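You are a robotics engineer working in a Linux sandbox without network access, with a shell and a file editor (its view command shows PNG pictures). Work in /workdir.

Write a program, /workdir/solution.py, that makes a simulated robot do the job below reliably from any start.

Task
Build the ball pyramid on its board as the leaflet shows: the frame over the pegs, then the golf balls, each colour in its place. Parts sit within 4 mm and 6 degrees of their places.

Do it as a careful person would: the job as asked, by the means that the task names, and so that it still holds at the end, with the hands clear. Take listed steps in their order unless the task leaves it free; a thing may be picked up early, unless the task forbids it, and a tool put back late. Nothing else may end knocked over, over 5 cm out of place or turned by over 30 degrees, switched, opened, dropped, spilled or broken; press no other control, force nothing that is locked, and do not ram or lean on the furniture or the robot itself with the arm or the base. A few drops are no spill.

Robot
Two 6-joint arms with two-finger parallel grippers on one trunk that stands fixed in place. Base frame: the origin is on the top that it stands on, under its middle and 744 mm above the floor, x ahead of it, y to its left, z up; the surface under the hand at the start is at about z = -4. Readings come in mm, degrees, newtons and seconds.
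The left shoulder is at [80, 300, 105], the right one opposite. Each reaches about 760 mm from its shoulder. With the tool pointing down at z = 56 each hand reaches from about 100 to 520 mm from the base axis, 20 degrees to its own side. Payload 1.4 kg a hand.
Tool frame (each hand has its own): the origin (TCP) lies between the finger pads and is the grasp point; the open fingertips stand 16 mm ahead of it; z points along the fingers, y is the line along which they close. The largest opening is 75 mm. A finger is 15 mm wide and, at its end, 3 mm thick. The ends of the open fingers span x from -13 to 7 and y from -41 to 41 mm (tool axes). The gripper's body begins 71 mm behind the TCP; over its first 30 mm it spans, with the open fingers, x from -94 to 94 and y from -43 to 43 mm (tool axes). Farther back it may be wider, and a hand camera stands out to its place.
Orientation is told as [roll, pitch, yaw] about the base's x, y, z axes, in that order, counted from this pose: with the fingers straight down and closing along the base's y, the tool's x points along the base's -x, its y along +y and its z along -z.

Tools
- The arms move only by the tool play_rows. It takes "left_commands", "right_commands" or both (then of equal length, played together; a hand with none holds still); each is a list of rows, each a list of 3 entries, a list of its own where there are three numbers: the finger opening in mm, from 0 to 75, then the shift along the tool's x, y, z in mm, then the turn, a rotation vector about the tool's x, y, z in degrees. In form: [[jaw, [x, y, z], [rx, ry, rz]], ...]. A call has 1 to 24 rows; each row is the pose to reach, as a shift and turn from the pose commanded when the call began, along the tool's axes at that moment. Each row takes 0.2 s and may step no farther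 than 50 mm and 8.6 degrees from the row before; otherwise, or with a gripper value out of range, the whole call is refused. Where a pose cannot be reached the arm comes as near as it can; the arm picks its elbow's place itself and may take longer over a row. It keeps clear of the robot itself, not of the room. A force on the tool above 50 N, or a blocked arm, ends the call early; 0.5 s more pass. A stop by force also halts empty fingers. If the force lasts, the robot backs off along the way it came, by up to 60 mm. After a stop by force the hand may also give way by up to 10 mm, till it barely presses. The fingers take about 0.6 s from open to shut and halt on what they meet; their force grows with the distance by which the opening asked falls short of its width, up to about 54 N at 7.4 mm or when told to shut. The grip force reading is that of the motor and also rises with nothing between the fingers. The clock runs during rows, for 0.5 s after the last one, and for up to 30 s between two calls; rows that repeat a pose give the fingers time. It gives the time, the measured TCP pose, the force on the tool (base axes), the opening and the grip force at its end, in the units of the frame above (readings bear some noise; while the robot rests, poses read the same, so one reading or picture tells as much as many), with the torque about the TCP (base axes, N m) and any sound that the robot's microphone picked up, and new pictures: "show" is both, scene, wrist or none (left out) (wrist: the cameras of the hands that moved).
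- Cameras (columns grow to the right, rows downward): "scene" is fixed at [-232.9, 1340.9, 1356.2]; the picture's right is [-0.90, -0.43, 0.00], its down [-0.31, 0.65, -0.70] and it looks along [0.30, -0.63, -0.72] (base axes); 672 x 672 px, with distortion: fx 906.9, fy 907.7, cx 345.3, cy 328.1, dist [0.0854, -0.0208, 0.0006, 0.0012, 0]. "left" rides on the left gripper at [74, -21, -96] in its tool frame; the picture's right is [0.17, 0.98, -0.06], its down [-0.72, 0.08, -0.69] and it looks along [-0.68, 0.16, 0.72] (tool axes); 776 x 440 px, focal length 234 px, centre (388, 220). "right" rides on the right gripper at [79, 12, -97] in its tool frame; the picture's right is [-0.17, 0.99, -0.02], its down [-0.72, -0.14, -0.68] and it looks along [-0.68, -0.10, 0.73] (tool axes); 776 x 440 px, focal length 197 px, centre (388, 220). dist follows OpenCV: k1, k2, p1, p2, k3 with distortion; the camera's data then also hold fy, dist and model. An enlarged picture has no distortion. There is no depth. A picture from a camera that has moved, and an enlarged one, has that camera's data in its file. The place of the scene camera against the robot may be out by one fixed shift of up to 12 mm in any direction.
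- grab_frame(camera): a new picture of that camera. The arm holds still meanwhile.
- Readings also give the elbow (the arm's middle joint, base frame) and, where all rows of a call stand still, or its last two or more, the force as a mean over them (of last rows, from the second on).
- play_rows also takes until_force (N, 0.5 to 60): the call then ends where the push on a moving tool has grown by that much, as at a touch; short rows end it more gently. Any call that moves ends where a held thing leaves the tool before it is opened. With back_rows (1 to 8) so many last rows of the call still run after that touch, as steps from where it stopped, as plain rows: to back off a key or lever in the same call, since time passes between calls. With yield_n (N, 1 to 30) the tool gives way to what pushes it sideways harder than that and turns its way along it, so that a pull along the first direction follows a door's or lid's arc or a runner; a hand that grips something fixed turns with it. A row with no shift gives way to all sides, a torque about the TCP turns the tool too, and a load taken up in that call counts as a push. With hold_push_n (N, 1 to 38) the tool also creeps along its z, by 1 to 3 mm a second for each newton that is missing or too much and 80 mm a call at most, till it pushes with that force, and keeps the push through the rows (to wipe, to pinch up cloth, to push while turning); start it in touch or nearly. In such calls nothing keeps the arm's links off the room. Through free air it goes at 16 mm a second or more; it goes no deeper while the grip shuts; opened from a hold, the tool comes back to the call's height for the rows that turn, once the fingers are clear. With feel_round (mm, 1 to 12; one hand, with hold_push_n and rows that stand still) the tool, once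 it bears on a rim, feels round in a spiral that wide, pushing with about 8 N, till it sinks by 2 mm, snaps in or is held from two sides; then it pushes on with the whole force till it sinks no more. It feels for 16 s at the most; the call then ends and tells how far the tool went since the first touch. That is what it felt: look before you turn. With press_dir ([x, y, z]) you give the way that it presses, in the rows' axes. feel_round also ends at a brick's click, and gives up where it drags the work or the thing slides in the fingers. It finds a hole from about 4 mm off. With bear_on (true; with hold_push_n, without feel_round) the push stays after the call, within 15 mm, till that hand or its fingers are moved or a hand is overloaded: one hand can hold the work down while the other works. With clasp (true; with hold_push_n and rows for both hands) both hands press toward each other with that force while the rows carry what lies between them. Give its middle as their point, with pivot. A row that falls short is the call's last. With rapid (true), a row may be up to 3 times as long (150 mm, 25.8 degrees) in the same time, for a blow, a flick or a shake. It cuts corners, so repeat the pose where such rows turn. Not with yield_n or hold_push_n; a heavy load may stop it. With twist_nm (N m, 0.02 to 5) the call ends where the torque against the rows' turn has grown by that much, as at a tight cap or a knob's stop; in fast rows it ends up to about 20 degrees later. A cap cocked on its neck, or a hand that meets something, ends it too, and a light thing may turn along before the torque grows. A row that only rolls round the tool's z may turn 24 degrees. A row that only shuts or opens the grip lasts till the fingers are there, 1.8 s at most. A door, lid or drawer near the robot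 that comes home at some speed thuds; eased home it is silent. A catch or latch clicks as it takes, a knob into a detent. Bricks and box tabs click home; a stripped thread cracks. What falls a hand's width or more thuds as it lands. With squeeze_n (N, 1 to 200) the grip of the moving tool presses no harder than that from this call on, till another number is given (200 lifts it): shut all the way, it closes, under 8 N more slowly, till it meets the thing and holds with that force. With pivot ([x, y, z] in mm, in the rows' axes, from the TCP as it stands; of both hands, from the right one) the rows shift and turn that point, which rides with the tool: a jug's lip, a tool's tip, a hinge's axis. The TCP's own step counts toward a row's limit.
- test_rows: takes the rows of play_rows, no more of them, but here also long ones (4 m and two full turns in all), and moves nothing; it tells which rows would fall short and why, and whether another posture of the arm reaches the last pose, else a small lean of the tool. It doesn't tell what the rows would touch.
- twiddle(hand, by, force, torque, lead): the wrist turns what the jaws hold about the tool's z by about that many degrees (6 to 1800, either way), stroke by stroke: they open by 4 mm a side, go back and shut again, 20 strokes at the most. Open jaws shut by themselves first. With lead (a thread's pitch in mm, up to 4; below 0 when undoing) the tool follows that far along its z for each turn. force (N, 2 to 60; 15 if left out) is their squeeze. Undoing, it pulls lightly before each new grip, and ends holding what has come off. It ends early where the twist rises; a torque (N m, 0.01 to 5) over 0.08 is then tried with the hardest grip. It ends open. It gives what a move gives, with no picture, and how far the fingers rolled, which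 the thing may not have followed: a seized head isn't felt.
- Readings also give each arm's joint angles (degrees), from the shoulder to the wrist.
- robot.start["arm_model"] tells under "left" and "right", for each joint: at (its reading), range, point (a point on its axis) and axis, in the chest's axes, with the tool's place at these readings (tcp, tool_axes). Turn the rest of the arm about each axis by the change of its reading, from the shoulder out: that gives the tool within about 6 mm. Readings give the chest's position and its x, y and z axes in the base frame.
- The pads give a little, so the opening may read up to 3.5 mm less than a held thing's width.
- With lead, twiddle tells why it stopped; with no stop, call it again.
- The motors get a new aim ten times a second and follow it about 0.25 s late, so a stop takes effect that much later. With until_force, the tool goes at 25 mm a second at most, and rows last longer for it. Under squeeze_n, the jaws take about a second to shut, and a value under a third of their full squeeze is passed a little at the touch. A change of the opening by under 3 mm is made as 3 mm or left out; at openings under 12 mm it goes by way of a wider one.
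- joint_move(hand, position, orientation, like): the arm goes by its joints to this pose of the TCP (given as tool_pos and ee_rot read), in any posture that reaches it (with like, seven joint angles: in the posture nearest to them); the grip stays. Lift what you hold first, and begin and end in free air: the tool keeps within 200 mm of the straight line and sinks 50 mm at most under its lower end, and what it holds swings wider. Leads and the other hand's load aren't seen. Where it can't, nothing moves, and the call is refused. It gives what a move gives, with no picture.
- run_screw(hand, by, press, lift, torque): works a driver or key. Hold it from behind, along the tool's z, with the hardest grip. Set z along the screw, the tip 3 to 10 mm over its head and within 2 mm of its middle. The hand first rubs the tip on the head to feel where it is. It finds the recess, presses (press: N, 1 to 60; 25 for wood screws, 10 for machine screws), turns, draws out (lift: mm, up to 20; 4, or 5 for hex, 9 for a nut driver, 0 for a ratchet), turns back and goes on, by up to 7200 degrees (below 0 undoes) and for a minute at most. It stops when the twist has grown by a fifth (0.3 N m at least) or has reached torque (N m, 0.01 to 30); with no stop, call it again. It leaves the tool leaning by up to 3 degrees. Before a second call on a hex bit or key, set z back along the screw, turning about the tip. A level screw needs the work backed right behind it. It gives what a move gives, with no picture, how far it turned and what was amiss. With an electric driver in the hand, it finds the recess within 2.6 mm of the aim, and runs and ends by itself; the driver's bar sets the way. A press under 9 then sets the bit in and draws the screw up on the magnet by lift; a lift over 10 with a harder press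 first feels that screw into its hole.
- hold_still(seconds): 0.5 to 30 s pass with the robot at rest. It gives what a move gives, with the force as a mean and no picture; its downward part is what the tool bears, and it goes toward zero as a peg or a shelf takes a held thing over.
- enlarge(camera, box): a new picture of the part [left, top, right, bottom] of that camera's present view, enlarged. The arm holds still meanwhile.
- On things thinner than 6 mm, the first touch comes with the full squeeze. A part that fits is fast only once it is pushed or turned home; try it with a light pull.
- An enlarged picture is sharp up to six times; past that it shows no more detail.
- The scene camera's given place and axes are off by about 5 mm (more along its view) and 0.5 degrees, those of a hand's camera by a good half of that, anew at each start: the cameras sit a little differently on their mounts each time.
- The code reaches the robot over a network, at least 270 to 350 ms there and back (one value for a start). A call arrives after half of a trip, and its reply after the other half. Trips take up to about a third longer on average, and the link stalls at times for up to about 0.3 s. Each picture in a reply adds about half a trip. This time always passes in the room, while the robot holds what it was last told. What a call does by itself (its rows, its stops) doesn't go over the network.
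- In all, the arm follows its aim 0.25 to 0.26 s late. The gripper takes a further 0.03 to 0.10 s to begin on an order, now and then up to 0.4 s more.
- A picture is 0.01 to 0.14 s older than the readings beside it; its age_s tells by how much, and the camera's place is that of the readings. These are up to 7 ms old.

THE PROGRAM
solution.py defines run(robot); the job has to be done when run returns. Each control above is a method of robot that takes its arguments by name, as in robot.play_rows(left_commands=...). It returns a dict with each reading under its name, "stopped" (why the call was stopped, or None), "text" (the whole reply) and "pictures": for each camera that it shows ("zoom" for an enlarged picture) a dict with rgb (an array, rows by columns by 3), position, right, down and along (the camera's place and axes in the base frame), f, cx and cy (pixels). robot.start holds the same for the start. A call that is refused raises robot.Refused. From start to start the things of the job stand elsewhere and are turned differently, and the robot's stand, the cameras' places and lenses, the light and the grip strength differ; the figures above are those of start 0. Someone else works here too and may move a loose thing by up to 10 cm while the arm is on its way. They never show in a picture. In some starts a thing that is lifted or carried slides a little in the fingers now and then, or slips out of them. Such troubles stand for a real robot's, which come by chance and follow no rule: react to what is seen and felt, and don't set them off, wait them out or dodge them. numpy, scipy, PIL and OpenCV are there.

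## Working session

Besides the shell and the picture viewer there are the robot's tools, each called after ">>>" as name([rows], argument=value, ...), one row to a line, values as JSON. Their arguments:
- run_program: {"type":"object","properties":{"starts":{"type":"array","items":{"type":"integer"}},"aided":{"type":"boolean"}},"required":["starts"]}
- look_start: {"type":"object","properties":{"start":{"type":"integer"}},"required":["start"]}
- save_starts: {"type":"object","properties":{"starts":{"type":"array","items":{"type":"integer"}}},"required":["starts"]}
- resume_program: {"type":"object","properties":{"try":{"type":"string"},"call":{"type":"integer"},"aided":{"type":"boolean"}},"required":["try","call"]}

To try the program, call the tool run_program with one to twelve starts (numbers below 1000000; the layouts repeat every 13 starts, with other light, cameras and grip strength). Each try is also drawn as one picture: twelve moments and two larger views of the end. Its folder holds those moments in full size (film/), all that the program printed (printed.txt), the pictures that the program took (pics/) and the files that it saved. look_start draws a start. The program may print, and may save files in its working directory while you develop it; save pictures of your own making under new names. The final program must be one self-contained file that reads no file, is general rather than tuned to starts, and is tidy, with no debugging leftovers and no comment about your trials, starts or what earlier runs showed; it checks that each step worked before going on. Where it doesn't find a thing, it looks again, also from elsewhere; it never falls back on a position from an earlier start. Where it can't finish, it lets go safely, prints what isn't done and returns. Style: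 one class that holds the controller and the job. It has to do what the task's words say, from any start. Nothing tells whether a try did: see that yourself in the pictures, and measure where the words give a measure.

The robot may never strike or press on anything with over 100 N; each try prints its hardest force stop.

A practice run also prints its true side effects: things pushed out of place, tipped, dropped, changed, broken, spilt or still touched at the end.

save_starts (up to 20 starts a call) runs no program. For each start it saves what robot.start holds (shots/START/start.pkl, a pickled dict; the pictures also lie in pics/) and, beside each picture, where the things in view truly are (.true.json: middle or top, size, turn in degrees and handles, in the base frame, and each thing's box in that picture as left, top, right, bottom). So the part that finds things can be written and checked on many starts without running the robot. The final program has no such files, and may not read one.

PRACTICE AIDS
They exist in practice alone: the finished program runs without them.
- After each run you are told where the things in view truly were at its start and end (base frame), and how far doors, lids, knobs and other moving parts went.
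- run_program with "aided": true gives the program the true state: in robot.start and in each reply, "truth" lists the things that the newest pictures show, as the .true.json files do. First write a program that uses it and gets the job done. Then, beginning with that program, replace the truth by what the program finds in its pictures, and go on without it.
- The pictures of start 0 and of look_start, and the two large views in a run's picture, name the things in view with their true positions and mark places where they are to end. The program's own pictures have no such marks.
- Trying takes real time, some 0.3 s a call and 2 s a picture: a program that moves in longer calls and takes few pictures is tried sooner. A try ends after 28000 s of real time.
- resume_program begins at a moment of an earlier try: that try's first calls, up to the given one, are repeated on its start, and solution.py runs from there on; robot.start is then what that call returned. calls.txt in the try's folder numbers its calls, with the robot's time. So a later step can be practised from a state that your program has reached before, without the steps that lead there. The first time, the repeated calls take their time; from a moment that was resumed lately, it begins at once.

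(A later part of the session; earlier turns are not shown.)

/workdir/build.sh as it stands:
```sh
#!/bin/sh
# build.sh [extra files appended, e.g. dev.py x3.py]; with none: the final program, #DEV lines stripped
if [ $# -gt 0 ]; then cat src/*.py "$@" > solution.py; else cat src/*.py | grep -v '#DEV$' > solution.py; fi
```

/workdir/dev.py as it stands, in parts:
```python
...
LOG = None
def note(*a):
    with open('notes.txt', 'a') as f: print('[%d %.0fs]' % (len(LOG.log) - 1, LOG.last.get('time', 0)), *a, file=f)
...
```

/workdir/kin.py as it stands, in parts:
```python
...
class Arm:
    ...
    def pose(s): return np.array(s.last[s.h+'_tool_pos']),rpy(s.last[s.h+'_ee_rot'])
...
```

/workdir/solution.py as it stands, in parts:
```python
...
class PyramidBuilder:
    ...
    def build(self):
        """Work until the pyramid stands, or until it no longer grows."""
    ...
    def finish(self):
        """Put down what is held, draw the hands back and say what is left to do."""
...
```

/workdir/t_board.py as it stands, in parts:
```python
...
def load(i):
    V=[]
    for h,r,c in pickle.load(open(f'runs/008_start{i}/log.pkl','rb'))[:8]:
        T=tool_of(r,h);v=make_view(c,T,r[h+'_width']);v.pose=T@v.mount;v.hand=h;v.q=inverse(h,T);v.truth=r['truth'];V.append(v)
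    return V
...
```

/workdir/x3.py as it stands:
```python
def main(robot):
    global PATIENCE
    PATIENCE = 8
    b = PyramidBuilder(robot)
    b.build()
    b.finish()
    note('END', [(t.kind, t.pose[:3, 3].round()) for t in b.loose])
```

```bash
cd /workdir && cat x4.py x5.py; cat ev.sh; cat t_seat.py
```

```text
def main(robot):
    b = PyramidBuilder(robot); rng = np.random.default_rng(int(robot.start['pictures']['scene']['rgb'].sum()) % 99991); out = []
    for arm in b.arms.values(): arm.jaw = 58; b.park(arm)
    while len(out) < 700:
        arm = b.arms[rng.choice(['left', 'right'])]; h = arm.hand
        p = np.array([rng.uniform(-60, 260), rng.uniform(-560, 560), rng.choice([18, 18, 50, 100])])
        tool = shift(*p) @ turn(0, 0, b.bearing(arm, p)) @ turn(0, -rng.uniform(-25, 55), 0) @ turn(rng.uniform(-25, 25), 0, 0) @ turn(0, 0, rng.uniform(-112, 112)) @ TOOL_DOWN
        q = inverse(h, tool)
        if joint_room(q) < 2 or q[2] < 38: continue
        arm.faults = 0 * FAULT_MEAN; b.table = -100
        c = b.clearance(arm, q, 58, b.obstacles(arm))
        if not -5 < c < 75: continue
        mid = q + (PARKED - q) * [0, 1, 1, 1, 1, 0]
        Q = list(np.linspace(arm.aim, mid, 4)[1:]) + list(np.linspace(mid, q, 5)[1:])
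        o = inv(forward(h, arm.aim)); S = [twist(o @ forward(h, x)).tolist() for x in Q]
        try: r = robot.r.test_rows(**{h + '_commands': [[58.0, s[3:], s[:3]] for s in S]})['text']
        except robot.Refused as e: r = 'REFUSED ' + str(e)
        out.append((h, q, c, r))
    pickle.dump(out, open('probe.pkl', 'wb'))
class Dropper(PyramidBuilder):
    drops, kinds, rate = 3, ('dark', 'light'), 1 / 30
    def send(self, arm, postures, **o):
        if arm.held and arm.held.kind in self.kinds and arm.jaw == 0 and len(postures) > 4 and self.drops and not rolled(moved(arm.held, TOOL_DOWN @ arm.held.pose)) and self.dice.random() < len(postures) * self.rate:
            self.drops -= 1; k = self.dice.integers(2, len(postures) - 1)
            super().send(arm, postures[:k]); arm.jaw = arm.width + 6
            super().send(arm, postures[k:k + 2]); arm.jaw = 0
            super().send(arm, [arm.aim] * 3); arm.aim = arm.q
            note(' DROPPED', arm.held.kind, self.tool(arm)[:3, 3], arm.width)
            return Record(arrived=False, pictures={})
        return super().send(arm, postures, **o)
def main(robot):
    b = Dropper(robot); b.dice = np.random.default_rng(int(robot.start['pictures']['left']['rgb'].sum()))
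    b.steps = b.steps[:4]
    b.build()
    b.finish()
    import resource; note('END', resource.getrusage(0).ru_maxrss // 1000, 'MB', round(time.process_time()), 'cpu')
#!/bin/sh
# ev.sh run-prefix : the notable lines of each start
for d in runs/$1*; do echo "== $d"; grep "FAILED\|SEARCH\|DROPPED\|JUDGED\|found\|scene\|LOST\|STOPPED\|NO ROUTE\|REFUSED\|END\|Error" $d/notes.txt | sed 's/array(//g;s/np.float64//g;s/  */ /g' | cut -c1-150 | head -${2:-14}; done
import re,glob,sys
import numpy as np
rows=[]
for d in sorted(glob.glob(sys.argv[1])):
    try: L=open(d+'/notes.txt').read().split('\n')
    except Exception: continue
    kind=eng=None
    for l in L:
        num=lambda s:[float(x) for x in re.findall(r'-?\d+\.?\d*(?:e-?\d+)?',s)]
        if 'STEP (' in l: kind=re.search(r"'(\w+)'",l)[1]
        if ' off ' in l: off=num(l.split('off')[1])
        if 'glide' in l: gl=num(l.split('glide')[1])
        if 'engaged' in l: eng=num(l.split('engaged')[1])[0];row=[d[5:8]+'/'+d.split('start')[1],l.split()[0][1:],kind,eng,None,None,np.add(off[:2],gl[:2]).round(1).tolist(),np.add(off[3:5],gl[:2]).round(1).tolist()];rows.append(row)
        if ' seat ' in l and eng is not None: row[4]=num(l.split('seat')[1])[5]
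        if 'placed' in l and eng is not None: row[5]=num(l.split('truth')[1]);eng=None
for k in ('dark','light'):
    R=sorted([r for r in rows if r[2]==k],key=lambda r:r[3]);print(k,len(R),[r[3] for r in R])
    for r in R:
        if r[3]>6.5 or (r[4] or 0)>4: print('  ',*r)
```

```bash
cd /workdir && grep -H "scene" runs/018*/notes.txt | cut -c1-170; cat src/20_pictures.py
```

```text
runs/018_start102/notes.txt:[52 159s] scene ddlloooopwwwwwyyyy [0, 0, 0, 0] scale 0.932 table -3.0 2.4
runs/018_start79/notes.txt:[54 173s] scene ddlloooopwwwwwyyyy [0, 0, 0, 0] scale 0.983 table -2.8 1.6
runs/018_start80/notes.txt:[51 161s] scene ddllloooopwwwwwyyyy [0, 0, 0, 0, 0] scale 0.957 table -6.9 1.4
runs/018_start81/notes.txt:[54 172s] scene ddlloooopwwwwwyyyy [0, 0, 0, 0] scale 0.963 table -6.1 2.2
runs/018_start82/notes.txt:[53 165s] scene ddlloooopwwwwwyyyy [0, 0, 0, 0] scale 1.079 table -3.1 1.2
runs/018_start84/notes.txt:[52 162s] scene ddlloooopwwwwwyyyy [0, 0, 0, 0] scale 0.953 table -5.7 1.6
runs/018_start86/notes.txt:[50 153s] scene ddlloooopwwwwwyyyyy [0, 0, 0, 0] scale 1.009 table -8.3 2.1
runs/018_start88/notes.txt:[51 157s] scene ddlloooopwwwwwyyyy [0, 0, 0, 0] scale 0.945 table -3.3 1.2
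runs/018_start89/notes.txt:[53 170s] scene ddlloooopwwwwwyyyy [0, 0, 0, 0] scale 0.936 table -4.0 1.7
# ---------------------------------------------------------------- pictures

def pixels(view, local):
    """Where points given in the camera's frame lie in the picture."""
    return np.clip(view.middle + view.f * local[..., :2] / np.maximum(local[..., 2:], 5), -9e3, 9e3)


def project(view, points):
    return pixels(view, apply(inv(view.pose), points))


def sample(image, at):
    flat = np.float32(at).reshape(-1, 2)
    rows = np.pad(flat, ((0, 64 - len(flat) % 64), (0, 0))).reshape(-1, 64, 2)
    values = cv2.remap(image, rows, None, cv2.INTER_LINEAR).reshape(-1, *image.shape[2:])
    return values[:len(flat)].reshape(np.shape(at)[:-1] + image.shape[2:])


def parallax(rail, view):
    """The least angle by which an end of a rail moves in a view as it rises by half its height.

    It counts for less where an end is at the rim of the picture, or out of it.
    """
    ends = core(rail)[0][[0, -1]]
    sights = ends - view.pose[:3, 3]
    upright = abs(unit(np.cross(*sights))[2])
    shown = sample(view.open, project(view, ends[:, None] + RAIL_WIDE * circle(12))).mean(1).min()
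    return shown * np.degrees(RAIL_HIGH / 2 * upright / norm(sights, axis=1).max())


def shows_ends(view, rail):
    return sample(view.open, project(view, core(rail)[0][[0, -1]])).all()


def in_line(view, ball, other):
    """Whether two things may be one ball, seen at two depths."""
    level = slid(ball.pose, view.pose[:3, 3], other.pose[2, 3])
    return ball.kind == other.kind in BALL_COLOURS and apart(level, other.pose)[1] < BALL / 2


def make_shot(picture, arm):
    """A hand camera's picture, with the state of the arm that took it."""
    camera = shift(*picture["position"])
    left, _, right = np.linalg.svd(np.c_[picture["right"], picture["down"], picture["along"]])
    camera[:3, :3] = left @ right
    return Record(rgb=picture["rgb"], f=picture["f"], hand=arm.hand, q=arm.q, width=arm.width,
                  middle=np.array([picture["cx"], picture["cy"]]) - 0.5,
                  mount=inv(forward(arm.hand, arm.q)) @ camera)


def make_view(shot, faults):
    """A shot ready for use: its colours balanced on the table's and the gripper masked."""
    view = Record(**vars(shot), shot=shot, pose=true_camera(shot, faults))
    rgb = cv2.GaussianBlur(np.float32(shot.rgb), (0, 0), 0.7)
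    view.lab = cv2.cvtColor(rgb / 255, cv2.COLOR_RGB2Lab)
    gripper = np.zeros(rgb.shape[:2], np.uint8)
    for hull in gripper_hulls(shot.width):
        seen = np.int32(pixels(view, apply(inv(shot.mount @ untwist(faults[9:15])), hull)))
        cv2.fillConvexPoly(gripper, cv2.convexHull(seen), 1)
    view.open = np.pad(1 - np.float32(cv2.dilate(gripper, np.ones((7, 7))))[2:-2, 2:-2], 2)

    ground = corners(range(50, 600, 10), range(-600, 600, 10), (TABLE_GUESS,))
    shades = sample(rgb * view.open[..., None], project(view, ground))
    greens = shades[shades[:, 1] > np.maximum(shades[:, 0], 1.08 * shades[:, ::2].mean(1))]
    green = np.median(np.vstack([greens, 110 * TABLE_TINT]), axis=0)
    gain = (TABLE_TINT * green[1] / green) ** 0.6 / green[1]
    balanced = rgb * np.float32(gain)
    balanced = np.where(rgb > BURNT_OUT, balanced.max(axis=2, keepdims=True), balanced)
    view.hsv = cv2.cvtColor(balanced, cv2.COLOR_RGB2HSV)
    view.hsv[..., 0] = (view.hsv[..., 0] + 60) % 360 - 60
    return view


def coloured(view, colour):
    """1 where the picture has this colour, else 0."""
    mask = view.open * (cv2.inRange(view.hsv, *np.float64(COLOURS[colour])) > 0)
    return mask if colour == "table" else mask * (1 - coloured(view, "table"))


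def edge_offsets(view, at, normals, reach):
    """Offset of the likeliest edge along each normal in pixels, and how distinct it is (0 to 1)."""
    steps = np.arange(-reach - 1.5, reach + 1.6, 0.5)
    lines = at[:, None] + steps[:, None] * normals[:, None]
    aside = (normals @ [[0, 1], [-1, 0]])[:, None]
    left, mid, right = (sample(view.lab, lines + side * aside) for side in (-1, 0, 1))
    profile = (left + mid + right) / 3
    across = norm(profile[:, 4:] - profile[:, :-4], axis=2)
    before, here, after = across[:, :-2], across[:, 1:-1], across[:, 2:]
    peak = (here >= before) & (here > after) & (here > 1.5 * norm(right - left, axis=2)[:, 3:-3])
    peak &= sample(view.open, lines[:, 3:-3]) > 0.99
    distinct = peak * here ** 2 / (here ** 2 + 16)
    steps = steps[3:-3]
    best = np.arange(len(at)), (distinct * np.exp(-(steps / reach) ** 2)).argmax(1)
    fine = 0.25 * (after - before)[best] / np.maximum((2 * here - before - after)[best], 1e-3)
    return steps[best[1]] + np.clip(fine, -0.25, 0.25), distinct[best]


def fit_edges(view, edges, pose, spread, reach):
    """Move a pose until its edges (in its own frame) lie on those of the picture.

    spread is how far each part of the pose may be off, reach the search width in pixels.
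    Returns the pose, its covariance, its support (the share of the edges that the picture bears
    out, in the direction where that is least) and that share over all directions.
    """
    points, directions = edges[:, :3], edges[:, 3:]
    prior = np.diag(np.asarray(spread, float) ** -2)
    change = np.eye(4)
    for width in np.r_[np.geomspace(reach, 2.5, 9), 2.5, 2]:
        seen = inv(view.pose) @ pose @ change
        local = apply(seen, points)
        at = pixels(view, local)
        normals = unit(pixels(view, apply(seen, points + directions)) - at) @ [[0, 1], [-1, 0]]
        offsets, distinct = edge_offsets(view, at, normals, width)
        depth = np.maximum(local[:, 2:], 5)
        pull = np.c_[normals, -(normals * local[:, :2] / depth).sum(1)] * view.f / depth
        pull = pull @ seen[:3, :3]
        jacobian = np.c_[np.radians(np.cross(points, pull)), pull]
        step, drift = np.zeros(6), prior @ twist(change)
        for slack in (width, width / 2, width / 4):
            weights = distinct / (1 + ((offsets - jacobian @ step) / slack) ** 2) * 2 / width
            information = jacobian.T @ (weights[:, None] * jacobian) + prior
            step = np.linalg.solve(information, jacobian.T @ (weights * offsets) - drift)
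        change = change @ untwist(step)
    borne = (abs(offsets - jacobian @ step) < 1.2) & (distinct > 0.25)
    shares = (normals @ circle(24)[:12, :2].T) ** 2 + 0.02
    return pose @ change, inv(information), (borne @ shares / shares.sum(0)).min(), borne.mean()


def grid_at(z):
    return np.dstack([GRID, np.broadcast_to(z, GRID.shape[:2])])


def on_grid(chart, points):
    """What a chart over the grid holds under these points."""
    cells = np.int32(np.rint((points[..., :2] - GRID[0, 0]) / CELL))
    return chart[tuple(np.clip(cells[..., ::-1], 0, np.subtract(chart.shape, 1)).T)]


def from_above(view, z, *images):
    """The part of the grid that a view covers at this height, and images laid onto it."""
    at = project(view, grid_at(z))
    near = norm(GRID - view.pose[:2, 3], axis=2) < min(480, 2 * view.pose[2, 3])
    covered = near & (sample(view.open, at) > 0.99)
    return [np.float32(covered)] + [(sample(image, at).T * covered.T).T for image in images]


def ball_seeds(view, colour, heights, radius):
    """Places on the grid where a ball of this colour would explain a spot in the picture."""
    mask = cv2.morphologyEx(coloured(view, colour), cv2.MORPH_CLOSE, np.ones((3, 3)))
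    cells = np.nonzero(from_above(view, heights, cv2.blur(mask, (9, 9)))[1] > 0.5)
    middles = grid_at(heights)[cells]
    rim = radius * spokes(middles - view.pose[:3, 3], 16)
    inner, outer = (project(view, middles[:, None] + part * rim) for part in (0.8, 1.2))
    contrast = ((sample(view.lab, inner) - sample(view.lab, outer)) ** 2).sum(2)
    core = sample(mask, project(view, middles[:, None] + 0.6 * rim)).mean(1)
    score = core * (contrast / (contrast + 100)).mean(1)
    seeds = []
    while len(seeds) < 12 and score.max(initial=0) > 0.35:
        seeds.append(middles[score.argmax()])
        score[norm(middles - seeds[-1], axis=1) < 1.2 * radius] = 0
    return seeds


def edge_field(covered, lab):
    """Edge strength and doubled edge angle as a vector, so that light or dark doesn't matter."""
    gx, gy = (cv2.Sobel(lab, cv2.CV_32F, *axis) / 4 for axis in ((1, 0), (0, 1)))
    xx, yy, xy = (gx * gx).sum(2), (gy * gy).sum(2), (gx * gy).sum(2)
    weight = cv2.erode(covered, np.ones((3, 3))) / (xx + yy + 40)
    return cv2.GaussianBlur(np.dstack([(yy - xx) * weight, -2 * xy * weight]), (0, 0), 0.7)


def edge_pattern(pose, edges):
    x, y = edges[:, 3], edges[:, 4]
    return pose, edges[:, :2], np.c_[x * x - y * y, 2 * x * y] / len(edges)


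def patch_pattern(pose, inside, outside):
    """A pattern that wants a mask set at the points inside and clear at those outside."""
    values = np.repeat([1 / len(inside), -1 / len(outside)], [len(inside), len(outside)])
    return pose, apply(pose, np.vstack([inside, outside]))[:, :2], values[:, None]


def best_matches(field, patterns, count, allowed=1):
    """The best of the allowed places for patterns on a field over the grid, as (score, pose).

    A pattern is a pose, points round it in the plane, and the field's values wanted there.
    """
    left, top, wide, high = cv2.boundingRect(np.uint8(field.any(axis=2)))
    if not wide:
        return []
    margin = 8 + int(max(abs(points).max() for _, points, _ in patterns) / CELL)
    window = np.s_[top:top + high, left:left + wide]
    planes = [np.pad(plane, margin) for plane in cv2.split(np.float32(field[window]))]
    found = []
    for pose, points, values in patterns:
        score = np.zeros((high, wide), np.float32)
        for (x, y), wanted in zip(np.int32(np.rint(points / CELL)) + margin, values):
            for plane, weight in zip(planes, wanted):
                if weight:
                    cv2.scaleAdd(plane[y:y + high, x:x + wide], weight, score, score)
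        score *= np.broadcast_to(allowed, GRID.shape[:2])[window]
        for _ in range(3):
            _, best, _, (x, y) = cv2.minMaxLoc(score)
            found.append((best, shift(*GRID[top + y, left + x], 0) @ pose))
            cv2.circle(score, (x, y), 8, -1.0, -1)
    kept = []
    for score, pose in sorted(found, key=lambda match: -match[0]):
        if len(kept) < count and all(norm(twist(inv(other) @ pose)) > 15 for _, other in kept):
            kept.append((score, pose))
    return kept
```

```bash
cd /workdir && cat src/40_seeing.py
```

```text
    # ------------------------------------------------------------ what is where

    def thing(self, kind, pose):
        return Record(kind=kind, scale=self.scale, pose=pose)

    def seated(self, step):
        """The part of a step as it lies in its place."""
        seat = shift(*(self.scale - 1) * step.seat[:3, 3]) @ step.seat
        return Record(kind=step.kind, scale=self.scale, pose=self.board.pose @ seat, step=step)

    def pyramid(self):
        return [self.board] + [self.seated(step) for step in self.steps if step.done]

    def pyramid_at(self, pose):
        return [moved(thing, pose @ inv(self.board.pose) @ thing.pose) for thing in self.pyramid()]

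    def scene(self):
        return [thing for thing in self.pyramid() + [self.leaflet] + self.loose if thing]

    def carried(self, arm, q=None):
        return [moved(arm.held, self.tool(arm, q) @ arm.held.pose)] if arm.held else []

    def partner(self, arm):
        return without(self.arms.values(), arm)[0]

    def robot_solids(self, arm):
        other = self.partner(arm)
        return mast_solids() + arm_solids(other.hand, other.q)

    # ------------------------------------------------------------ seeing

    def shoot(self, arm):
        shot = make_shot(self.send(arm, [arm.aim], show="wrist").pictures[arm.hand], arm)
        shot.robot = self.robot_solids(arm) + thinned(arm_solids(arm.hand, arm.q)[1:3], 18)
        shot.load = self.carried(arm)
        return shot

    def look(self, arm):
        return make_view(self.shoot(arm), arm.faults)

    def views(self, shots):
        return (make_view(shot, self.arms[shot.hand].faults) for shot in shots)

    def in_sight(self, view, points, things):
        """Which points the view shows, past the robot, its load and these things."""
        shown = sample(view.open, project(view, points)) > 0.99
        if shown.any():
            screens = view.robot + solids_of(things + view.load)
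            shown[shown] = ~hidden(view.pose[:3, 3], points[shown], screens)
        return shown

    def shades(self, view, thing, colour, others):
        """For each point of a thing's face that the view shows, whether it has this colour."""
        points = face(thing, view.pose[:3, 3])
        points = points[self.in_sight(view, points, others)]
        return sample(coloured(view, colour), project(view, points))

    def fit(self, view, group, others, spread, *reaches):
        """Fit a rigid group of things to a view.  The result stands for the first of them."""
        fit = moved(group[0], group[0].pose)
        fit.shot, fit.range = view.shot, apart(view.pose, fit.pose)[1]
        spread = np.take(spread, (0, 2, 1, 3, 5, 4)) if rolled(fit) % 180 else spread
        for reach in reaches:
            pose = fit.pose
            parts = [moved(thing, pose @ inv(group[0].pose) @ thing.pose) for thing in group]
            edges = np.vstack([outline(part, view.pose[:3, 3]) for part in parts])
            edges = edges[self.in_sight(view, edges[:, :3], parts + others)]
            fit.shown, fit.support, fit.overall = len(edges), 0.0, 0.0
            if fit.shown < 12:
                break
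            edges = np.c_[apply(inv(pose), edges[:, :3]), edges[:, 3:] @ pose[:3, :3]]
            fit.pose, fit.doubt, fit.support, fit.overall = fit_edges(
                view, edges, pose, spread, reach)
        return fit

    def fit_board(self, view, pose):
        """The board, with what is on it, fitted from a rough pose; None if it isn't there."""
        fit = self.fit(view, self.pyramid_at(pose), [], (5, 5, 5, 30, 30, 30), 8, 4)
        return fit if fit.support > 0.8 and fit.shown > 200 else None

    def search_board(self, view):
        """The best fit of the board anywhere in a view, or None."""
        eye, top = view.pose[:3, 3], self.table + self.scale * BOARD_HIGH
        patterns = []
        for size, yaw in itertools.product((0.94, 1, 1.06), range(0, 360, 5)):
            pose = shift(0, 0, top) @ turn(0, 0, yaw)
            edges = outline(Record(kind="board", scale=size * self.scale, pose=pose), eye)
            patterns.append(edge_pattern(pose, edges[edges[:, 2] > top - 1][::3]))
        matches = best_matches(edge_field(*from_above(view, top, view.lab)), patterns, 5)
        fits = filter(None, (self.fit_board(view, pose) for _, pose in matches))
        return max(fits, key=lambda fit: fit.support, default=None)

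    def search_leaflet(self, view):
        """Fits of the leaning leaflet, which is found by its lower edge on the table."""
        inside = corners((10, 30), range(-180, 181, 20), (0,))
        outside = np.vstack([inside[:19] * -1, corners((3, 8), (-245, -230, 230, 245), (0,))])
        patterns = [patch_pattern(shift(0, 0, self.table) @ turn(0, 0, yaw), inside, outside)
                    for yaw in range(-60, 61, 3)]
        bright = np.maximum(coloured(view, "white"), coloured(view, "light"))
        paper = from_above(view, self.table, bright - coloured(view, "table"))[1]
        eye, fits = view.pose[:3, 3], []
        for (_, pose), scale, aside in itertools.product(
                best_matches(paper[..., None], patterns, 3), (0.94, 1, 1.06), (-15, 15)):
            pose = pose @ shift(0, aside, 0) @ turn(0, -SHEET_SLOPE, 0)
            fit = self.fit(view, [Record(kind="leaflet", scale=scale, pose=pose)], [],
                           (2, 2, 2, 25, 25, 25), 16, 5)
            if fit.support > 0.85:
                stretch = (self.table - eye[2]) / (fit.pose[2, 3] - eye[2])
                fit.pose[:3, 3] = eye + stretch * (fit.pose[:3, 3] - eye)
                fit.scale *= stretch
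                fits.append(fit)
        return fits

    def ball_heights(self):
        """The height of a ball's middle where it rests on each cell of the grid."""
        radius, top = self.scale * BALL, self.board.pose[2, 3]
        on_board = distance(grid_at(top - 5), solids_of([self.board])[:1]) < 0
        heights = radius + np.where(on_board, top - 3, self.table + 2)
        for ball in self.pyramid():
            if ball.kind in BALL_COLOURS:
                rise = 4 * radius ** 2 - ((GRID - ball.pose[:2, 3]) ** 2).sum(2)
                heights = np.maximum(heights, (rise > 0) * (ball.pose[2, 3] + np.sqrt(abs(rise))))
        return heights

    def rail_seeds(self, view, kind, mask, raised=0):
        """Rough guesses at the rails that a mask shows, were they this high above the table."""
        half, top = RAIL_HOLE[kind] + 10, self.table + raised + self.scale * RAIL_HIGH
        inside = corners(np.linspace(3 - half, half - 3, 13), (-6, 6), (0,))
        outside = np.vstack([inside * [1, 3, 1], corners((-half - 5, half + 5), (-5, 0, 5), (0,))])
        level = shift(0, 0, top - self.scale * RAIL_HIGH / 2)
        patterns = [patch_pattern(level @ turn(0, 0, yaw), self.scale * inside,
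                                  self.scale * outside) for yaw in range(0, 180, 3)]
        field = cv2.blur(from_above(view, top, mask)[1], (3, 3))[..., None]
        inland = cv2.erode(self.top, np.ones((9 + raised // 2,) * 2))
        return [self.thing(kind, pose)
                for score, pose in best_matches(field, patterns, 5, inland) if score > 0.35]

    def stray_seeds(self, view, kind):
        """Rough fits of unlisted rails that may lie on any face, raised or aslant."""
        eye, (_, saturation, brightness) = view.pose[:3, 3], cv2.split(view.hsv)
        likeness = 5 * saturation if kind == "light" else 1.7 * brightness
        mask, unlike_board = coloured(view, kind), np.clip(2.6 - likeness, 0, 1.6)
        for rail in self.scene():
            if rail.kind == kind:
                known = cv2.convexHull(np.int32(project(view, outline(rail, eye)[:, :3])))
                cv2.fillConvexPoly(mask, known, 0)
        seeds, fits = self.rail_seeds(view, kind, mask), []
        for raised in (20, 40):
            seeds += self.rail_seeds(view, kind, mask * unlike_board, raised)
        for seed in seeds:
            middle, along = seed.pose[:3, 3], seed.pose[:3, 0]
            for slant, roll in corners((0, 0.15, -0.15, 0.3, -0.3), ROLLS):
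                pose = lying(middle, along + slant * unit(eye - middle)) @ turn(roll, 0, 0)
                if norm(eye - middle) < 440 and core(moved(seed, pose))[0][:, 2].min() > self.table:
                    fits.append(self.fit(view, [moved(seed, pose)], [], ASLANT, 10, 3))
        whole = [fit for fit in fits if shows_ends(view, fit)]
        return sorted(whole, key=lambda fit: -fit.overall * min(fit.shown, 150))[:4]

    def flat(self, rail, eye):
        """A rail put flat on the table, where it shows in the same place to the eye."""
        rail = moved(rail, squared(rail, slope=0))
        return moved(rail, slid(rail.pose, eye, self.table + extent(rail, 2) / 2))

    def raised(self, thing):
        return thing.pose[2, 3] - extent(thing, 2) / 2 > self.table + 3

    def variants(self, view, thing):
        """A thing as it is listed; a rail that shows whole also on its other faces and flat."""
        if thing.kind in BALL_COLOURS or not shows_ends(view, thing):
            return [thing]
        rails = [moved(thing, thing.pose @ shift(along, 0, 0) @ turn(roll, 0, 0))
                 for along, roll in corners((0, 7, -7), ROLLS)]
        flat = [self.flat(rail, view.pose[:3, 3]) for rail in rails]
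        return flat + rails if self.raised(thing) else flat

    def beside(self, thing):
        """The things of the scene, but for what lies in this one's place."""
        return [other for other in self.scene()
                if other.kind in ("board", "leaflet") or overlap(thing, other) < 0.4]

    def confirm(self, view, guess):
        """A ball or a rail fitted from a rough pose; None if the view doesn't bear it out."""
        others, stray = self.beside(guess), rolled(guess) or self.raised(guess)
        if guess.kind in BALL_COLOURS:
            spread, least = (0.05, 0.05, 3, 8, 8, 3), (20, 0.7, 0.82)
        elif self.raised(guess):
            spread, least = ASLANT, (90, 0.62, 0.79)
        else:
            spread = (0.05, 0.05, 3, 8, 8, 0.5)
            least = (90, 0.47, 0.78) if stray else (60, 0.5, 0.74)
        fit = self.fit(view, [guess], others, spread, 6, 3)
        if np.less((fit.shown, fit.support, fit.overall), least).any():
            return None
        shades = self.shades(view, fit, fit.kind, others)
        lowest = self.table + extent(fit, 2) / 2 - 1
        fit.pose = slid(fit.pose, view.pose[:3, 3], max(fit.pose[2, 3], lowest))
        fit.merit = fit.overall + fit.support / 3 - (12 / fit.shown if stray else 0)
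        return fit if shades.sum() > 0.5 * max(len(shades), 15) and fit.doubt[3, 3] < 16 else None

    def map_table(self, view):
        """Note where the bare table shows, and where its top ends."""
        self.bare |= from_above(view, self.table, coloured(view, "table"))[1] > 0.5
        patches = cv2.morphologyEx(self.bare, cv2.MORPH_OPEN, np.ones((7, 7)))
        borders = cv2.findContours(patches, cv2.RETR_EXTERNAL, cv2.CHAIN_APPROX_SIMPLE)[0]
        if borders:
            least = max(map(cv2.contourArea, borders)) / 10
            cells = np.vstack([border for border in borders if cv2.contourArea(border) > least])
            self.top = cv2.fillConvexPoly(0 * patches, cv2.convexHull(cells), 1)

    def missing(self):
        """The kinds of which fewer are listed as loose than are still needed."""
        needed = collections.Counter(step.kind for step in self.steps if not step.done)
        return needed - collections.Counter(thing.kind for thing in self.loose)

    def gone(self, view, thing):
        """Whether a view shows the table in a thing's place, and not the thing's outline."""
        others = without(self.scene(), thing)
        return (self.shades(view, thing, "table", others).sum() > 25
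                and self.fit(view, [thing], others, (0.05, 0.05, 1, 4, 4, 1), 4).overall < 0.75)

    def observe(self, view):
        """Bring the table's map and the loose things up to date with a view."""
        self.map_table(view)
        self.loose = [thing for thing in self.loose if not self.gone(view, thing)]
        for thing in sorted(self.loose, key=lambda thing: -thing.pose[2, 3]):
            if apart(view.pose, thing.pose)[1] < max(thing.range, NEAR):
                self.consider(view, self.variants(view, thing), thing)
        seeds, heights = [], self.ball_heights()
        for kind in BALL_COLOURS:
            seeds += [self.thing(kind, shift(*middle))
                      for middle in ball_seeds(view, kind, heights, self.scale * BALL)]
        for kind in sorted({step.kind for step in self.steps if not step.done} & set(RAIL_HOLE)):
            seeds += self.rail_seeds(view, kind, coloured(view, kind))
        for seed in seeds:
            if not any(overlap(seed, thing) > 0.4 and getattr(thing, "shot", view.shot) is view.shot
                       for thing in self.scene()):
                self.consider(view, [seed])

    def seek_strays(self, view):
        """Look in a view for missing rails, however they lie."""
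        for kind in sorted(self.missing().keys() & RAIL_HOLE.keys()):
            self.consider(view, [variant for seed in self.stray_seeds(view, kind)
                                 for variant in self.variants(view, seed)])

    def consider(self, view, guesses, listed=None):
        """Enter the guess that a view bears out best, if it lies loose on the table."""
        fits = [self.confirm(view, guess)
                for guess in guesses if on_grid(self.top, guess.pose[:3, 3])]
        seen = max(filter(None, fits), key=lambda fit: fit.merit, default=None)
        if seen and not any(overlap(seen, part) > 0.4 or in_line(view, seen, part)
                            for part in self.pyramid()):
            self.enter(seen, listed)

    def enter(self, seen, listed=None):
        """List a thing as loose, or renew its entry unless that was made from much nearer."""
        same = [thing for thing in self.loose if thing is listed or overlap(seen, thing) > 0.4]
        if not same:
            self.loose.append(seen)
        elif seen.range < max(min(thing.range for thing in same), NEAR):
            entry, *doubles = sorted(same, key=lambda thing: thing is not listed)
            vars(entry).update(vars(seen))
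            self.loose = functools.reduce(without, doubles, self.loose)

    # ------------------------------------------------------------ learning the scene

    def note_board(self, fit):
        """Keep a sighting of the board, free of scale, for the calibration."""
        seen = inv(true_camera(fit.shot, self.arms[fit.shot.hand].faults)) @ fit.pose
        seen[:3, 3] /= fit.scale
        doubt = fit.doubt + np.diag([0.13, 0.13, 0.1, 0.45, 0.45, 0.55]) ** 2
        self.sightings.append((fit.shot, seen, inv(np.linalg.cholesky(doubt))))

    def calibrate(self):
        """Solve for the arms' faults, the scale, the table's height and the board's place.

        Returns how badly each sighting fits, in standard deviations.
        """
        def adopt(x):
            for arm, part in zip(self.arms.values(), x[5:].reshape(2, -1)):
                arm.faults = FAULT_MEAN + FAULT_SPREAD * part
            self.scale, self.table = 1 + 0.05 * x[3], TABLE_GUESS + 5 * x[4]
            top = self.table + self.scale * BOARD_HIGH
            pose = shift(*place[3:5] + 5 * x[:2], top) @ turn(0, 0, place[2] + x[2])
            self.board = self.thing("board", pose)
            errors = []
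            for shot, seen, weigh in self.sightings:
                camera = true_camera(shot, self.arms[shot.hand].faults)
                board = camera @ shift(*(self.scale - 1) * seen[:3, 3]) @ seen
                errors.append(weigh @ twist(inv(pose) @ board))
            return np.array(errors)

        def misfit(x):
            errors = adopt(x)
            size = (errors ** 2).sum(1, keepdims=True) / 30 + 1e-9
            astray = [(self.tool(arm, MID_REACH) - forward(hand, MID_REACH))[:3, 3] / 3
                      for hand, arm in self.arms.items()]
            return np.r_[np.ravel(errors * np.sqrt(np.log1p(size) / size)), np.ravel(astray), x[3:]]

        place = twist(self.board.pose)
        best = least_squares(misfit, np.zeros(5 + 2 * len(FAULT_MEAN)), ftol=1e-4, max_nfev=40).x
        return np.sqrt((adopt(best) ** 2).mean(1))

    def lookouts(self, arm, pose):
        """Some clear postures from which a hand's camera sees a place as large as the board."""
        marks = apply(pose, corners(range(-100, 101, 50), range(-110, 91, 50), (0,)))
        middle, solids = pose[:3, 3], self.obstacles(arm)
        lens, options = arm.lens, []
        for _ in range(20000):
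            q = self.random.uniform([-120, -35, 45, -10, -40, -110], [120, 55, 150, 85, 40, 110])
            q[0] = self.bearing(arm, middle) + q[0] / 3
            lens.q = q
            lens.pose = true_camera(lens, arm.faults)
            sight = lens.pose[:3, 3] - middle
            if (norm(sight) < 380 and sight[2] > max(0.7 * norm(sight), 200)
                    and sample(lens.open, project(lens, marks)).mean() > 0.9
                    and self.clearance(arm, q, arm.jaw, solids) > 55):
                options.append(Record(**vars(lens)))
            if len(options) > 100:
                break
        return options

    def viewpoints(self, arm, pose, count):
        """Lookouts that are as unlike as can be."""
        options, chosen = [lookout.q for lookout in self.lookouts(arm, pose)], [arm.q]
        while options and len(chosen) <= count:
            gaps = norm((np.array(options)[:, None] - chosen) / [1, 1, 1, 1, 1, 2], axis=2)
            chosen.append(options[gaps.min(1).argmax()])
        return sorted(chosen[1:], key=lambda q: abs(q[5] - arm.q[5]))

    def tour(self, arm, postures):
        """The views from those of these postures that the arm gets to."""
        return (self.look(arm) for q in postures if self.travel(arm, q, NARROW))

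    def survey(self):
        """Shots of the table from above, all round both arms; from other places each time."""
        offset = next(self.offsets)
        return [self.shoot(arm) for arm in self.arms.values() for swing in SURVEY_SWINGS
                if self.travel(arm, MIRROR[arm.hand] * (SURVEY + (swing + offset) * SWING), NARROW)]

    def learn_scene(self):
        """Find the board, calibrate both arms on it and list the things on the table."""
        self.board, self.leaflet, self.sightings = None, None, []
        shots = self.survey()
        self.board = self.thing("board", np.eye(4))
        fits = list(filter(None, map(self.search_board, self.views(shots))))
        self.board = max(fits, key=lambda fit: (fit.support - 0.8) * fit.shown, default=None)
        if not fits:
            return False
        for fit in fits:
            if norm(apart(self.board.pose, fit.pose) * [5, 1]) < 90:
                self.note_board(fit)
        self.calibrate()
        if not self.find_leaflet(shots):
            return False
        for arm in reversed(self.arms.values()):
            for view in self.tour(arm, self.viewpoints(arm, self.board.pose, 6)):
                shots.append(view.shot)
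                fit = self.fit_board(view, self.board.pose) or self.search_board(view)
                if fit:
                    self.note_board(fit)
                    self.calibrate()
        misfits = self.calibrate()
        sound = [shot.hand for (shot, _, _), misfit in zip(self.sightings, misfits) if misfit < 3]
        if min(map(sound.count, SIDE)) < 5 or not self.find_leaflet(shots):
            return False
        for view in self.views(shots):
            self.map_table(view)
        for view in self.views(shots):
            self.observe(view)
        note('scene', ''.join(sorted(t.kind[0] for t in self.loose)), [rolled(t) for t in self.loose if t.kind in RAIL_HOLE], 'scale %.3f table %.1f' % (self.scale, self.table), misfits.max().round(1))  #DEV
        return True

    def find_leaflet(self, shots):
        fits = [fit for view in self.views(shots) for fit in self.search_leaflet(view)]
        self.leaflet = max(fits, key=lambda fit: fit.support * fit.shown, default=None)
        return self.leaflet is not None
```

```bash
cd /workdir && ./py t_seat.py 'runs/01[3458]*' 2>&1 | cut -c1-260; sed -n 1,135p src/10_head.py
```

```text
dark 65 [3.1, 3.1, 3.5, 3.6, 3.7, 3.7, 3.8, 3.9, 3.9, 4.0, 4.1, 4.1, 4.1, 4.1, 4.1, 4.2, 4.2, 4.4, 4.4, 4.4, 4.5, 4.5, 4.6, 4.6, 4.7, 4.7, 4.8, 4.8, 4.9, 4.9, 4.9, 4.9, 4.9, 4.9, 5.0, 5.0, 5.1, 5.2, 5.2, 5.3, 5.4, 5.4, 5.5, 5.5, 5.6, 5.7, 5.9, 6.0, 6.0, 6.1, 6
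   013/47 82 dark 6.6 -0.6 [0.8, -3.0, -1.8] [-1.1, -0.1] [-1.2, -0.9]
   014/57 89 dark 6.6 1.76 [-0.0, -0.4, -0.6] [-1.7, -0.3] [-1.6, 0.4]
   013/44 83 dark 6.8 1.16 [-0.7, -0.7, -0.8] [-0.6, -1.8] [-0.5, -1.6]
   014/61 165 dark 6.8 1.42 [-0.1, 0.5, -1.3] [-1.1, -0.2] [-1.1, -0.4]
   013/43 81 dark 6.9 0.34 [0.9, -2.8, -0.2] [1.0, 1.3] [1.0, 0.2]
   013/45 83 dark 7.6 -0.32 [-0.9, 0.3, -1.4] [-0.7, -0.3] [-1.0, -0.3]
   013/44 65 dark 8.2 0.69 [-0.0, -1.2, -0.3] [0.0, -1.2] [0.1, -0.8]
   013/41 80 dark 8.5 2.62 [0.2, 0.9, -1.1] [-0.9, 0.0] [-1.0, -0.8]
   013/50 65 dark 9.2 -0.14 [-0.2, -0.7, -0.8] [1.2, -1.2] [1.2, -0.6]
   013/40 71 dark 12.9 None [-10.8, -1.5, 85.9] [-0.3, 0.9] [-0.3, 0.5]
light 80 [3.2, 3.7, 3.7, 3.8, 3.9, 4.0, 4.0, 4.2, 4.3, 4.5, 4.5, 4.7, 4.7, 4.7, 5.0, 5.0, 5.1, 5.2, 5.3, 5.3, 5.5, 5.5, 5.7, 5.9, 6.0, 6.1, 6.2, 6.3, 6.3, 6.3, 6.4, 6.4, 6.5, 7.0, 7.0, 7.0, 7.1, 7.2, 7.2, 7.2, 7.3, 7.3, 7.4, 7.5, 7.5, 7.6, 7.6, 7.6, 7.7, 7.8, 
   018/81 113 light 5.3 4.84 [0.0, 1.3, -1.6] [-1.2, -0.5] [-1.2, -0.5]
   013/47 123 light 5.9 5.49 [0.6, -2.3, -2.0] [0.3, 0.8] [-0.7, 0.9]
   015/58 125 light 6.1 6.13 [-0.4, -1.0, -2.0] [1.5, 0.6] [1.5, 0.7]
   018/80 178 light 6.2 5.41 [-0.8, 1.6, -1.5] [-0.2, 0.0] [1.4, -0.1]
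   018/84 134 light 6.4 6.03 [-0.6, -0.3, -0.2] [-0.1, -0.3] [-0.1, -0.9]
   013/41 131 light 7.0 0.33 [-0.5, 1.4, -1.9] [0.8, 1.3] [0.4, 1.3]
   014/57 149 light 7.0 6.8 [-1.1, -0.7, -1.0] [-0.7, -1.0] [-0.5, -1.0]
   015/66 128 light 7.0 -0.23 [0.8, -2.4, -1.0] [0.5, 0.6] [0.8, 0.6]
   013/46 164 light 7.1 6.42 [-1.0, -2.7, 1.8] [0.2, 0.2] [0.8, 0.2]
   014/55 131 light 7.2 5.68 [0.5, 1.3, 0.2] [-0.4, 1.4] [-0.5, 1.5]
   014/62 116 light 7.2 6.69 [0.6, 1.9, 4.5] [0.6, 1.0] [0.9, 1.0]
   018/84 113 light 7.2 6.86 [-0.9, -0.5, 0.0] [0.1, -0.8] [0.1, -1.2]
   014/52 125 light 7.3 -0.54 [0.4, 0.6, 0.8] [-1.7, -0.7] [-1.6, -0.5]
   018/102 106 light 7.3 0.52 [0.3, -1.9, -1.3] [1.1, 1.0] [2.0, 1.1]
   014/52 144 light 7.4 7.33 [-0.5, 0.0, 0.6] [2.2, -1.3] [2.2, -1.5]
   013/45 122 light 7.5 0.98 [-0.7, 0.8, -0.7] [-1.1, 0.5] [-1.0, 0.2]
   015/69 107 light 7.5 7.29 [0.9, -3.5, -2.0] [-0.5, -1.3] [-0.6, -1.3]
   013/51 126 light 7.6 6.12 [0.4, -1.3, 0.7] [0.2, -1.2] [-0.2, -1.3]
   014/54 175 light 7.6 1.82 [0.8, 3.0, -1.5] [0.4, -2.0] [0.7, -2.0]
   014/57 127 light 7.6 7.1 [-0.3, -1.0, -0.3] [0.0, -1.5] [0.3, -1.6]
   014/54 156 light 7.7 5.2 [0.6, 1.2, -0.6] [1.3, 0.0] [-0.1, 0.1]
   014/53 332 light 7.8 5.82 [-1.1, -0.7, -0.1] [-0.9, -1.8] [-1.8, -1.9]
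   018/82 107 light 7.8 3.84 [1.2, -3.0, -1.9] [-0.8, -2.2] [-1.1, -2.2]
   015/63 124 light 7.9 3.57 [0.1, -2.1, -0.2] [-0.2, 1.4] [-0.2, 1.4]
   013/39 163 light 8.0 0.62 [-0.6, 0.2, -1.4] [-0.2, 0.8] [-0.0, 1.5]
   013/41 179 light 8.1 6.63 [0.1, 0.9, -1.9] [-2.1, -0.8] [-1.6, -0.8]
   014/62 133 light 8.1 5.08 [-0.5, 2.8, 0.2] [-0.5, -0.9] [0.1, -0.8]
   013/39 114 light 8.3 1.53 [-0.3, -0.3, -0.6] [1.3, -1.0] [1.2, -1.5]
   013/43 123 light 8.3 5.61 [0.7, -2.4, -1.0] [-0.1, -0.2] [-0.0, -0.2]
   014/53 159 light 8.4 7.7 [-1.0, -1.0, 0.8] [-0.2, 1.6] [-0.4, 1.5]
   013/51 109 light 8.5 -0.57 [0.4, -0.8, 0.6] [1.2, 0.6] [1.9, 0.6]
   013/46 147 light 8.8 -0.32 [-0.4, -1.5, 1.2] [-1.3, -0.6] [-1.0, -0.6]
   014/62 155 light 8.9 8.21 [0.2, 1.6, 0.0] [1.7, -0.4] [2.3, -0.3]
   013/43 105 light 9.1 -0.08 [0.3, -1.2, -0.8] [-0.5, 1.9] [-0.2, 1.9]
   018/81 130 light 9.2 8.17 [-0.1, 1.8, -0.9] [-0.9, -1.0] [-0.6, -1.0]
   013/50 114 light 10.0 0.19 [-0.2, -0.8, -1.8] [0.2, 0.4] [-0.3, 0.4]
   013/44 208 light 10.1 0.63 [-1.2, -1.6, -0.8] [1.9, -0.5] [2.4, -0.6]
   015/59 154 light 10.5 6.16 [-1.0, -4.5, 0.6] [-0.6, -0.7] [0.2, -0.7]
   018/80 139 light 11.3 None None [1.5, 0.3] [0.9, 0.3]
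   018/80 128 light 11.4 None None [0.7, -1.0] [0.9, -1.1]
   015/63 105 light 11.8 10.64 [0.5, -2.7, -1.1] [-0.9, -2.6] [-1.3, -2.6]
   018/80 144 light 11.8 None None [0.8, 1.3] [0.3, 1.3]
   018/80 149 light 12.3 None [-2.5, 2.8, 81.9] [0.1, -0.9] [0.5, -0.9]
   014/54 153 light 13.0 None None [2.9, -3.9] [2.0, -3.8]
   013/41 150 light 13.4 None [1.4, 3.4, 87.2] [1.5, 3.2] [2.0, 3.2]
   013/41 103 light 13.7 None [1.9, -3.3, 87.6] [2.4, -4.6] [3.3, -4.7]
   013/44 177 light 13.9 None [0.2, 1.7, 88.4] [1.0, 1.8] [0.8, 1.9]
   018/80 133 light 13.9 None None [-0.4, -1.2] [-1.1, -1.2]
   018/80 123 light 14.1 None None [-2.4, -0.9] [-2.4, -0.9]
   018/84 130 light 14.1 None None [-2.0, -0.1] [-2.0, -0.6]
   014/56 218 light 14.2 None None [-2.1, -3.7] [-1.5, -3.7]
   013/44 287 light 22.7 None [-6.2, -17.4, 79.2] [-0.1, -0.2] [0.4, -0.3]
"""Build the ball pyramid: two dark rails, two light rails, then fourteen golf balls.

The hand cameras survey the table from above and each arm calibrates itself on the board.
Every part is then picked and placed under the eye of the hand's camera; what only the far
arm can reach is first set down between the arms.

Lengths are in mm and angles in degrees.  A pose is a 4 x 4 matrix, in the base frame unless
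its name says otherwise.  Sizes of things are nominal: the true scale is measured.
"""
import collections
import functools
import itertools
from types import SimpleNamespace as Record

import cv2
import numpy as np
from numpy.linalg import inv, norm
from scipy.optimize import least_squares
from scipy.spatial.transform import Rotation

# The robot.  Joint angles are counted so that both arms share one model.
SIDE = {"left": 1, "right": -1}
SHOULDER = np.array([60.0, 300.0, 105.0])
SHOULDER_OUT, UPPER_ARM, FOREARM, ELBOW_BEND = 20.0, 264.0, 252.25, 13.76
WRIST, HAND = 74.0, np.array([44.0, 0.0, 166.3])
JOINT_LOW = np.array([-146, -86, 38, -87, -86, -117.0])
JOINT_HIGH = np.array([146, 116, 173, 87, 86, 117.0])
FULL_STRETCH = 502.0
FINGERTIP, NARROW = 16.0, 14.0
TOOL_DOWN = np.diag([-1.0, 1.0, -1.0, 1.0])
TABLE_GUESS = -4.0
RISE, ROOM, NEAR, FAR, OUT_OF_REACH = 27.0, 6.0, 300.0, 620.0, 740.0
EASY, PATIENCE, HANDOVER = 12.0, 16, (330, 0)

# Postures of the left arm; MIRROR turns them into those of the right one.
MIRROR = {"left": np.ones(6), "right": np.array([-1, 1, 1, 1, -1, -1])}
PARKED = np.array([60, -20, 95, 85, 0, 0])
SURVEY = np.array([0, -12, 90, 85, 25, -112])
SURVEY_SWINGS, SURVEY_OFFSETS = (-88, -50, -12, 26, 64), (0, 19, -19, 10)
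SWING = np.eye(6)[0]

# An arm's faults: six joint offsets, the sag of three joints, the turn and shift of its camera,
# and the turn and shift of its foot.  Together they leave the TCP about true in mid reach.
FAULT_MEAN = np.r_[np.zeros(6), 0.3, 0.1, 0.3, np.zeros(6), 0, -0.6, 0, np.zeros(3)]
FAULT_SPREAD = np.repeat([0.5, 2.5, 0.2, 0.3, 3.0, 0.4, 15.0], 3)
MID_REACH = np.array([0, 25, 75, 80, 0, 0])
BACKLASH, FRICTION = np.array([0.15, 0, 0, 0, 0.08, 0]), 0.22

# The things.  The board's origin is the top of its middle hole; its name plate lies towards -y.
BALL, PITCH, BOARD_THICK, BOARD_HIGH = 21.3, 45.9, 20.0, 21.5
PEG_X, PEG_Y, PEG_HIGH = 89.7, 82.7, 21.0
RAIL_HOLE = {"dark": PEG_Y, "light": PEG_X}
RAIL_WIDE, RAIL_HIGH, TRAY_HIGH = 20.0, 16.0, 10.0
SHEET_WIDE, SHEET_LONG, SHEET_SLOPE = 420.0, 297.0, 59.0
BALL_COLOURS = ("white", "orange", "yellow", "pink")

ROLLS = (0, 90, 180, -90)
# The rolls at which a rail is laid down, by the roll it had: from these it tips towards upright.
TIPPING = {0: (0,), 90: (33, -33), 180: (117, -117)}

# How far a guess at a rail that lies on other things may be off, about and along its axes.
ASLANT = (6, 4, 3, 10, 8, 8)

# Least and greatest hue, saturation and brightness (that of the table is 1).
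COLOURS = {"table": ((85, 0.11, 0.2), (180, 0.6, 1.9)),
           "white": ((-60, 0.0, 0.7), (300, 0.34, 9)),
           "orange": ((7, 0.48, 0.7), (43, 1, 9)),
           "yellow": ((43, 0.38, 0.7), (85, 1, 9)),
           "pink": ((-45, 0.28, 0.7), (7, 1, 9)),
           "dark": ((-15, 0.12, 0.3), (50, 0.7, 1.5)),
           "light": ((26, 0.0, 1.1), (300, 0.48, 9))}
TABLE_TINT, BURNT_OUT = np.array([0.77, 1.0, 0.81]), 243

# The grid on which the table is mapped: rows run along y, columns along x.
CELL = 2.5
GRID = np.stack(np.meshgrid(np.arange(-150, 850, CELL), np.arange(-1000, 1000, CELL)), -1)


# ---------------------------------------------------------------- geometry

def shift(x, y, z):
    pose = np.eye(4)
    pose[:3, 3] = x, y, z
    return pose


def turn(x, y, z):
    """The pose that turns by this rotation vector."""
    pose = np.eye(4)
    pose[:3, :3] = cv2.Rodrigues(np.radians([x, y, z]))[0]
    return pose


def twist(pose):
    """A pose as its rotation vector and its shift."""
    return np.r_[Rotation.from_matrix(pose[:3, :3]).as_rotvec(degrees=True), pose[:3, 3]]


def untwist(six):
    return shift(*six[3:]) @ turn(*six[:3])


def apart(first, second):
    """The angle and the distance between two poses."""
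    return norm(twist(inv(first) @ second).reshape(2, 3), axis=1)


def between(first, second, part):
    return first @ untwist(part * twist(inv(first) @ second))


def apply(pose, points):
    return np.asarray(points, float) @ pose[:3, :3].T + pose[:3, 3]


def unit(vectors):
    return vectors / (norm(vectors, axis=-1, keepdims=True) + 1e-12)


def circle(count):
    angles = np.arange(count) * 2 * np.pi / count
    return np.c_[np.cos(angles), np.sin(angles), np.zeros(count)]


def spokes(axes, count):
    """Unit vectors all round each axis, at right angles to it."""
    first = unit(np.cross(axes, [1, 0, 0.01]))
    return circle(count)[:, :2] @ np.stack([first, np.cross(unit(axes), first)], axis=-2)


def corners(*spans):
    return np.array(list(itertools.product(*spans)), float)


def solid(pose, half=(0, 0, 0), radius=0.0):
```

```bash
cd /workdir && cat > x8.py <<'EOF'
class Stroker(PyramidBuilder):
    def stroke(self, arm, rail, side, long):
        note('  CAUGHT', long) if side == 1 and arm.held.kind == 'light' else None
        return super().stroke(arm, rail, side, arm.held.kind == 'light')
    def seat_rail(self, arm, seat):
        def state(): return [(t['name'][:7], np.round(t['centre'], 1).tolist(), t.get('turn'), t.get('tilt')) for t in LOG.last.get('truth') or [] if 'board' in t['name'] or 'rail' in t['name'] and norm(np.array(t['centre'][:2]) - self.board.pose[:2, 3]) < 110]
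        self.robot.grab_frame(camera=arm.hand); note('  BEFORE', state())
        ok = super().seat_rail(arm, seat)
        self.robot.grab_frame(camera=arm.hand); note('  AFTER', ok, state())
        return ok
def main(robot):
    global PATIENCE
    PATIENCE = 6
    b = Stroker(robot)
    b.steps = b.steps[:4]
    b.build()
    b.finish()
    note('END')
EOF
./build.sh dev.py x8.py && python3 -c "import ast;ast.parse(open('solution.py').read())"; python3 - <<'EOF'
import pickle
L=pickle.load(open('/workdir/runs/018_start79/log.pkl','rb'))
print(L[0][2]['truth'][:2])
EOF
```

```text
[{'name': 'pyramid board', 'centre': [345.0, -126.0, 16.0], 'size': [205.0, 211.0, 40.0], 'yaw': -85.0, 'tilt': 0, 'foot_top_z': [-4.0, 36.0]}, {'name': 'dark rail', 'centre': [109.0, -126.0, 4.0], 'size': [182.0, 20.0, 16.0], 'yaw': -88.0, 'tilt': 0, 'foot_top_z': [-4.0, 12.0]}]
```

```bash
cd /workdir && sed -i "s/t.get('turn')/t.get('yaw')/" x8.py && ./build.sh dev.py x8.py
```

```text
(no output)
```

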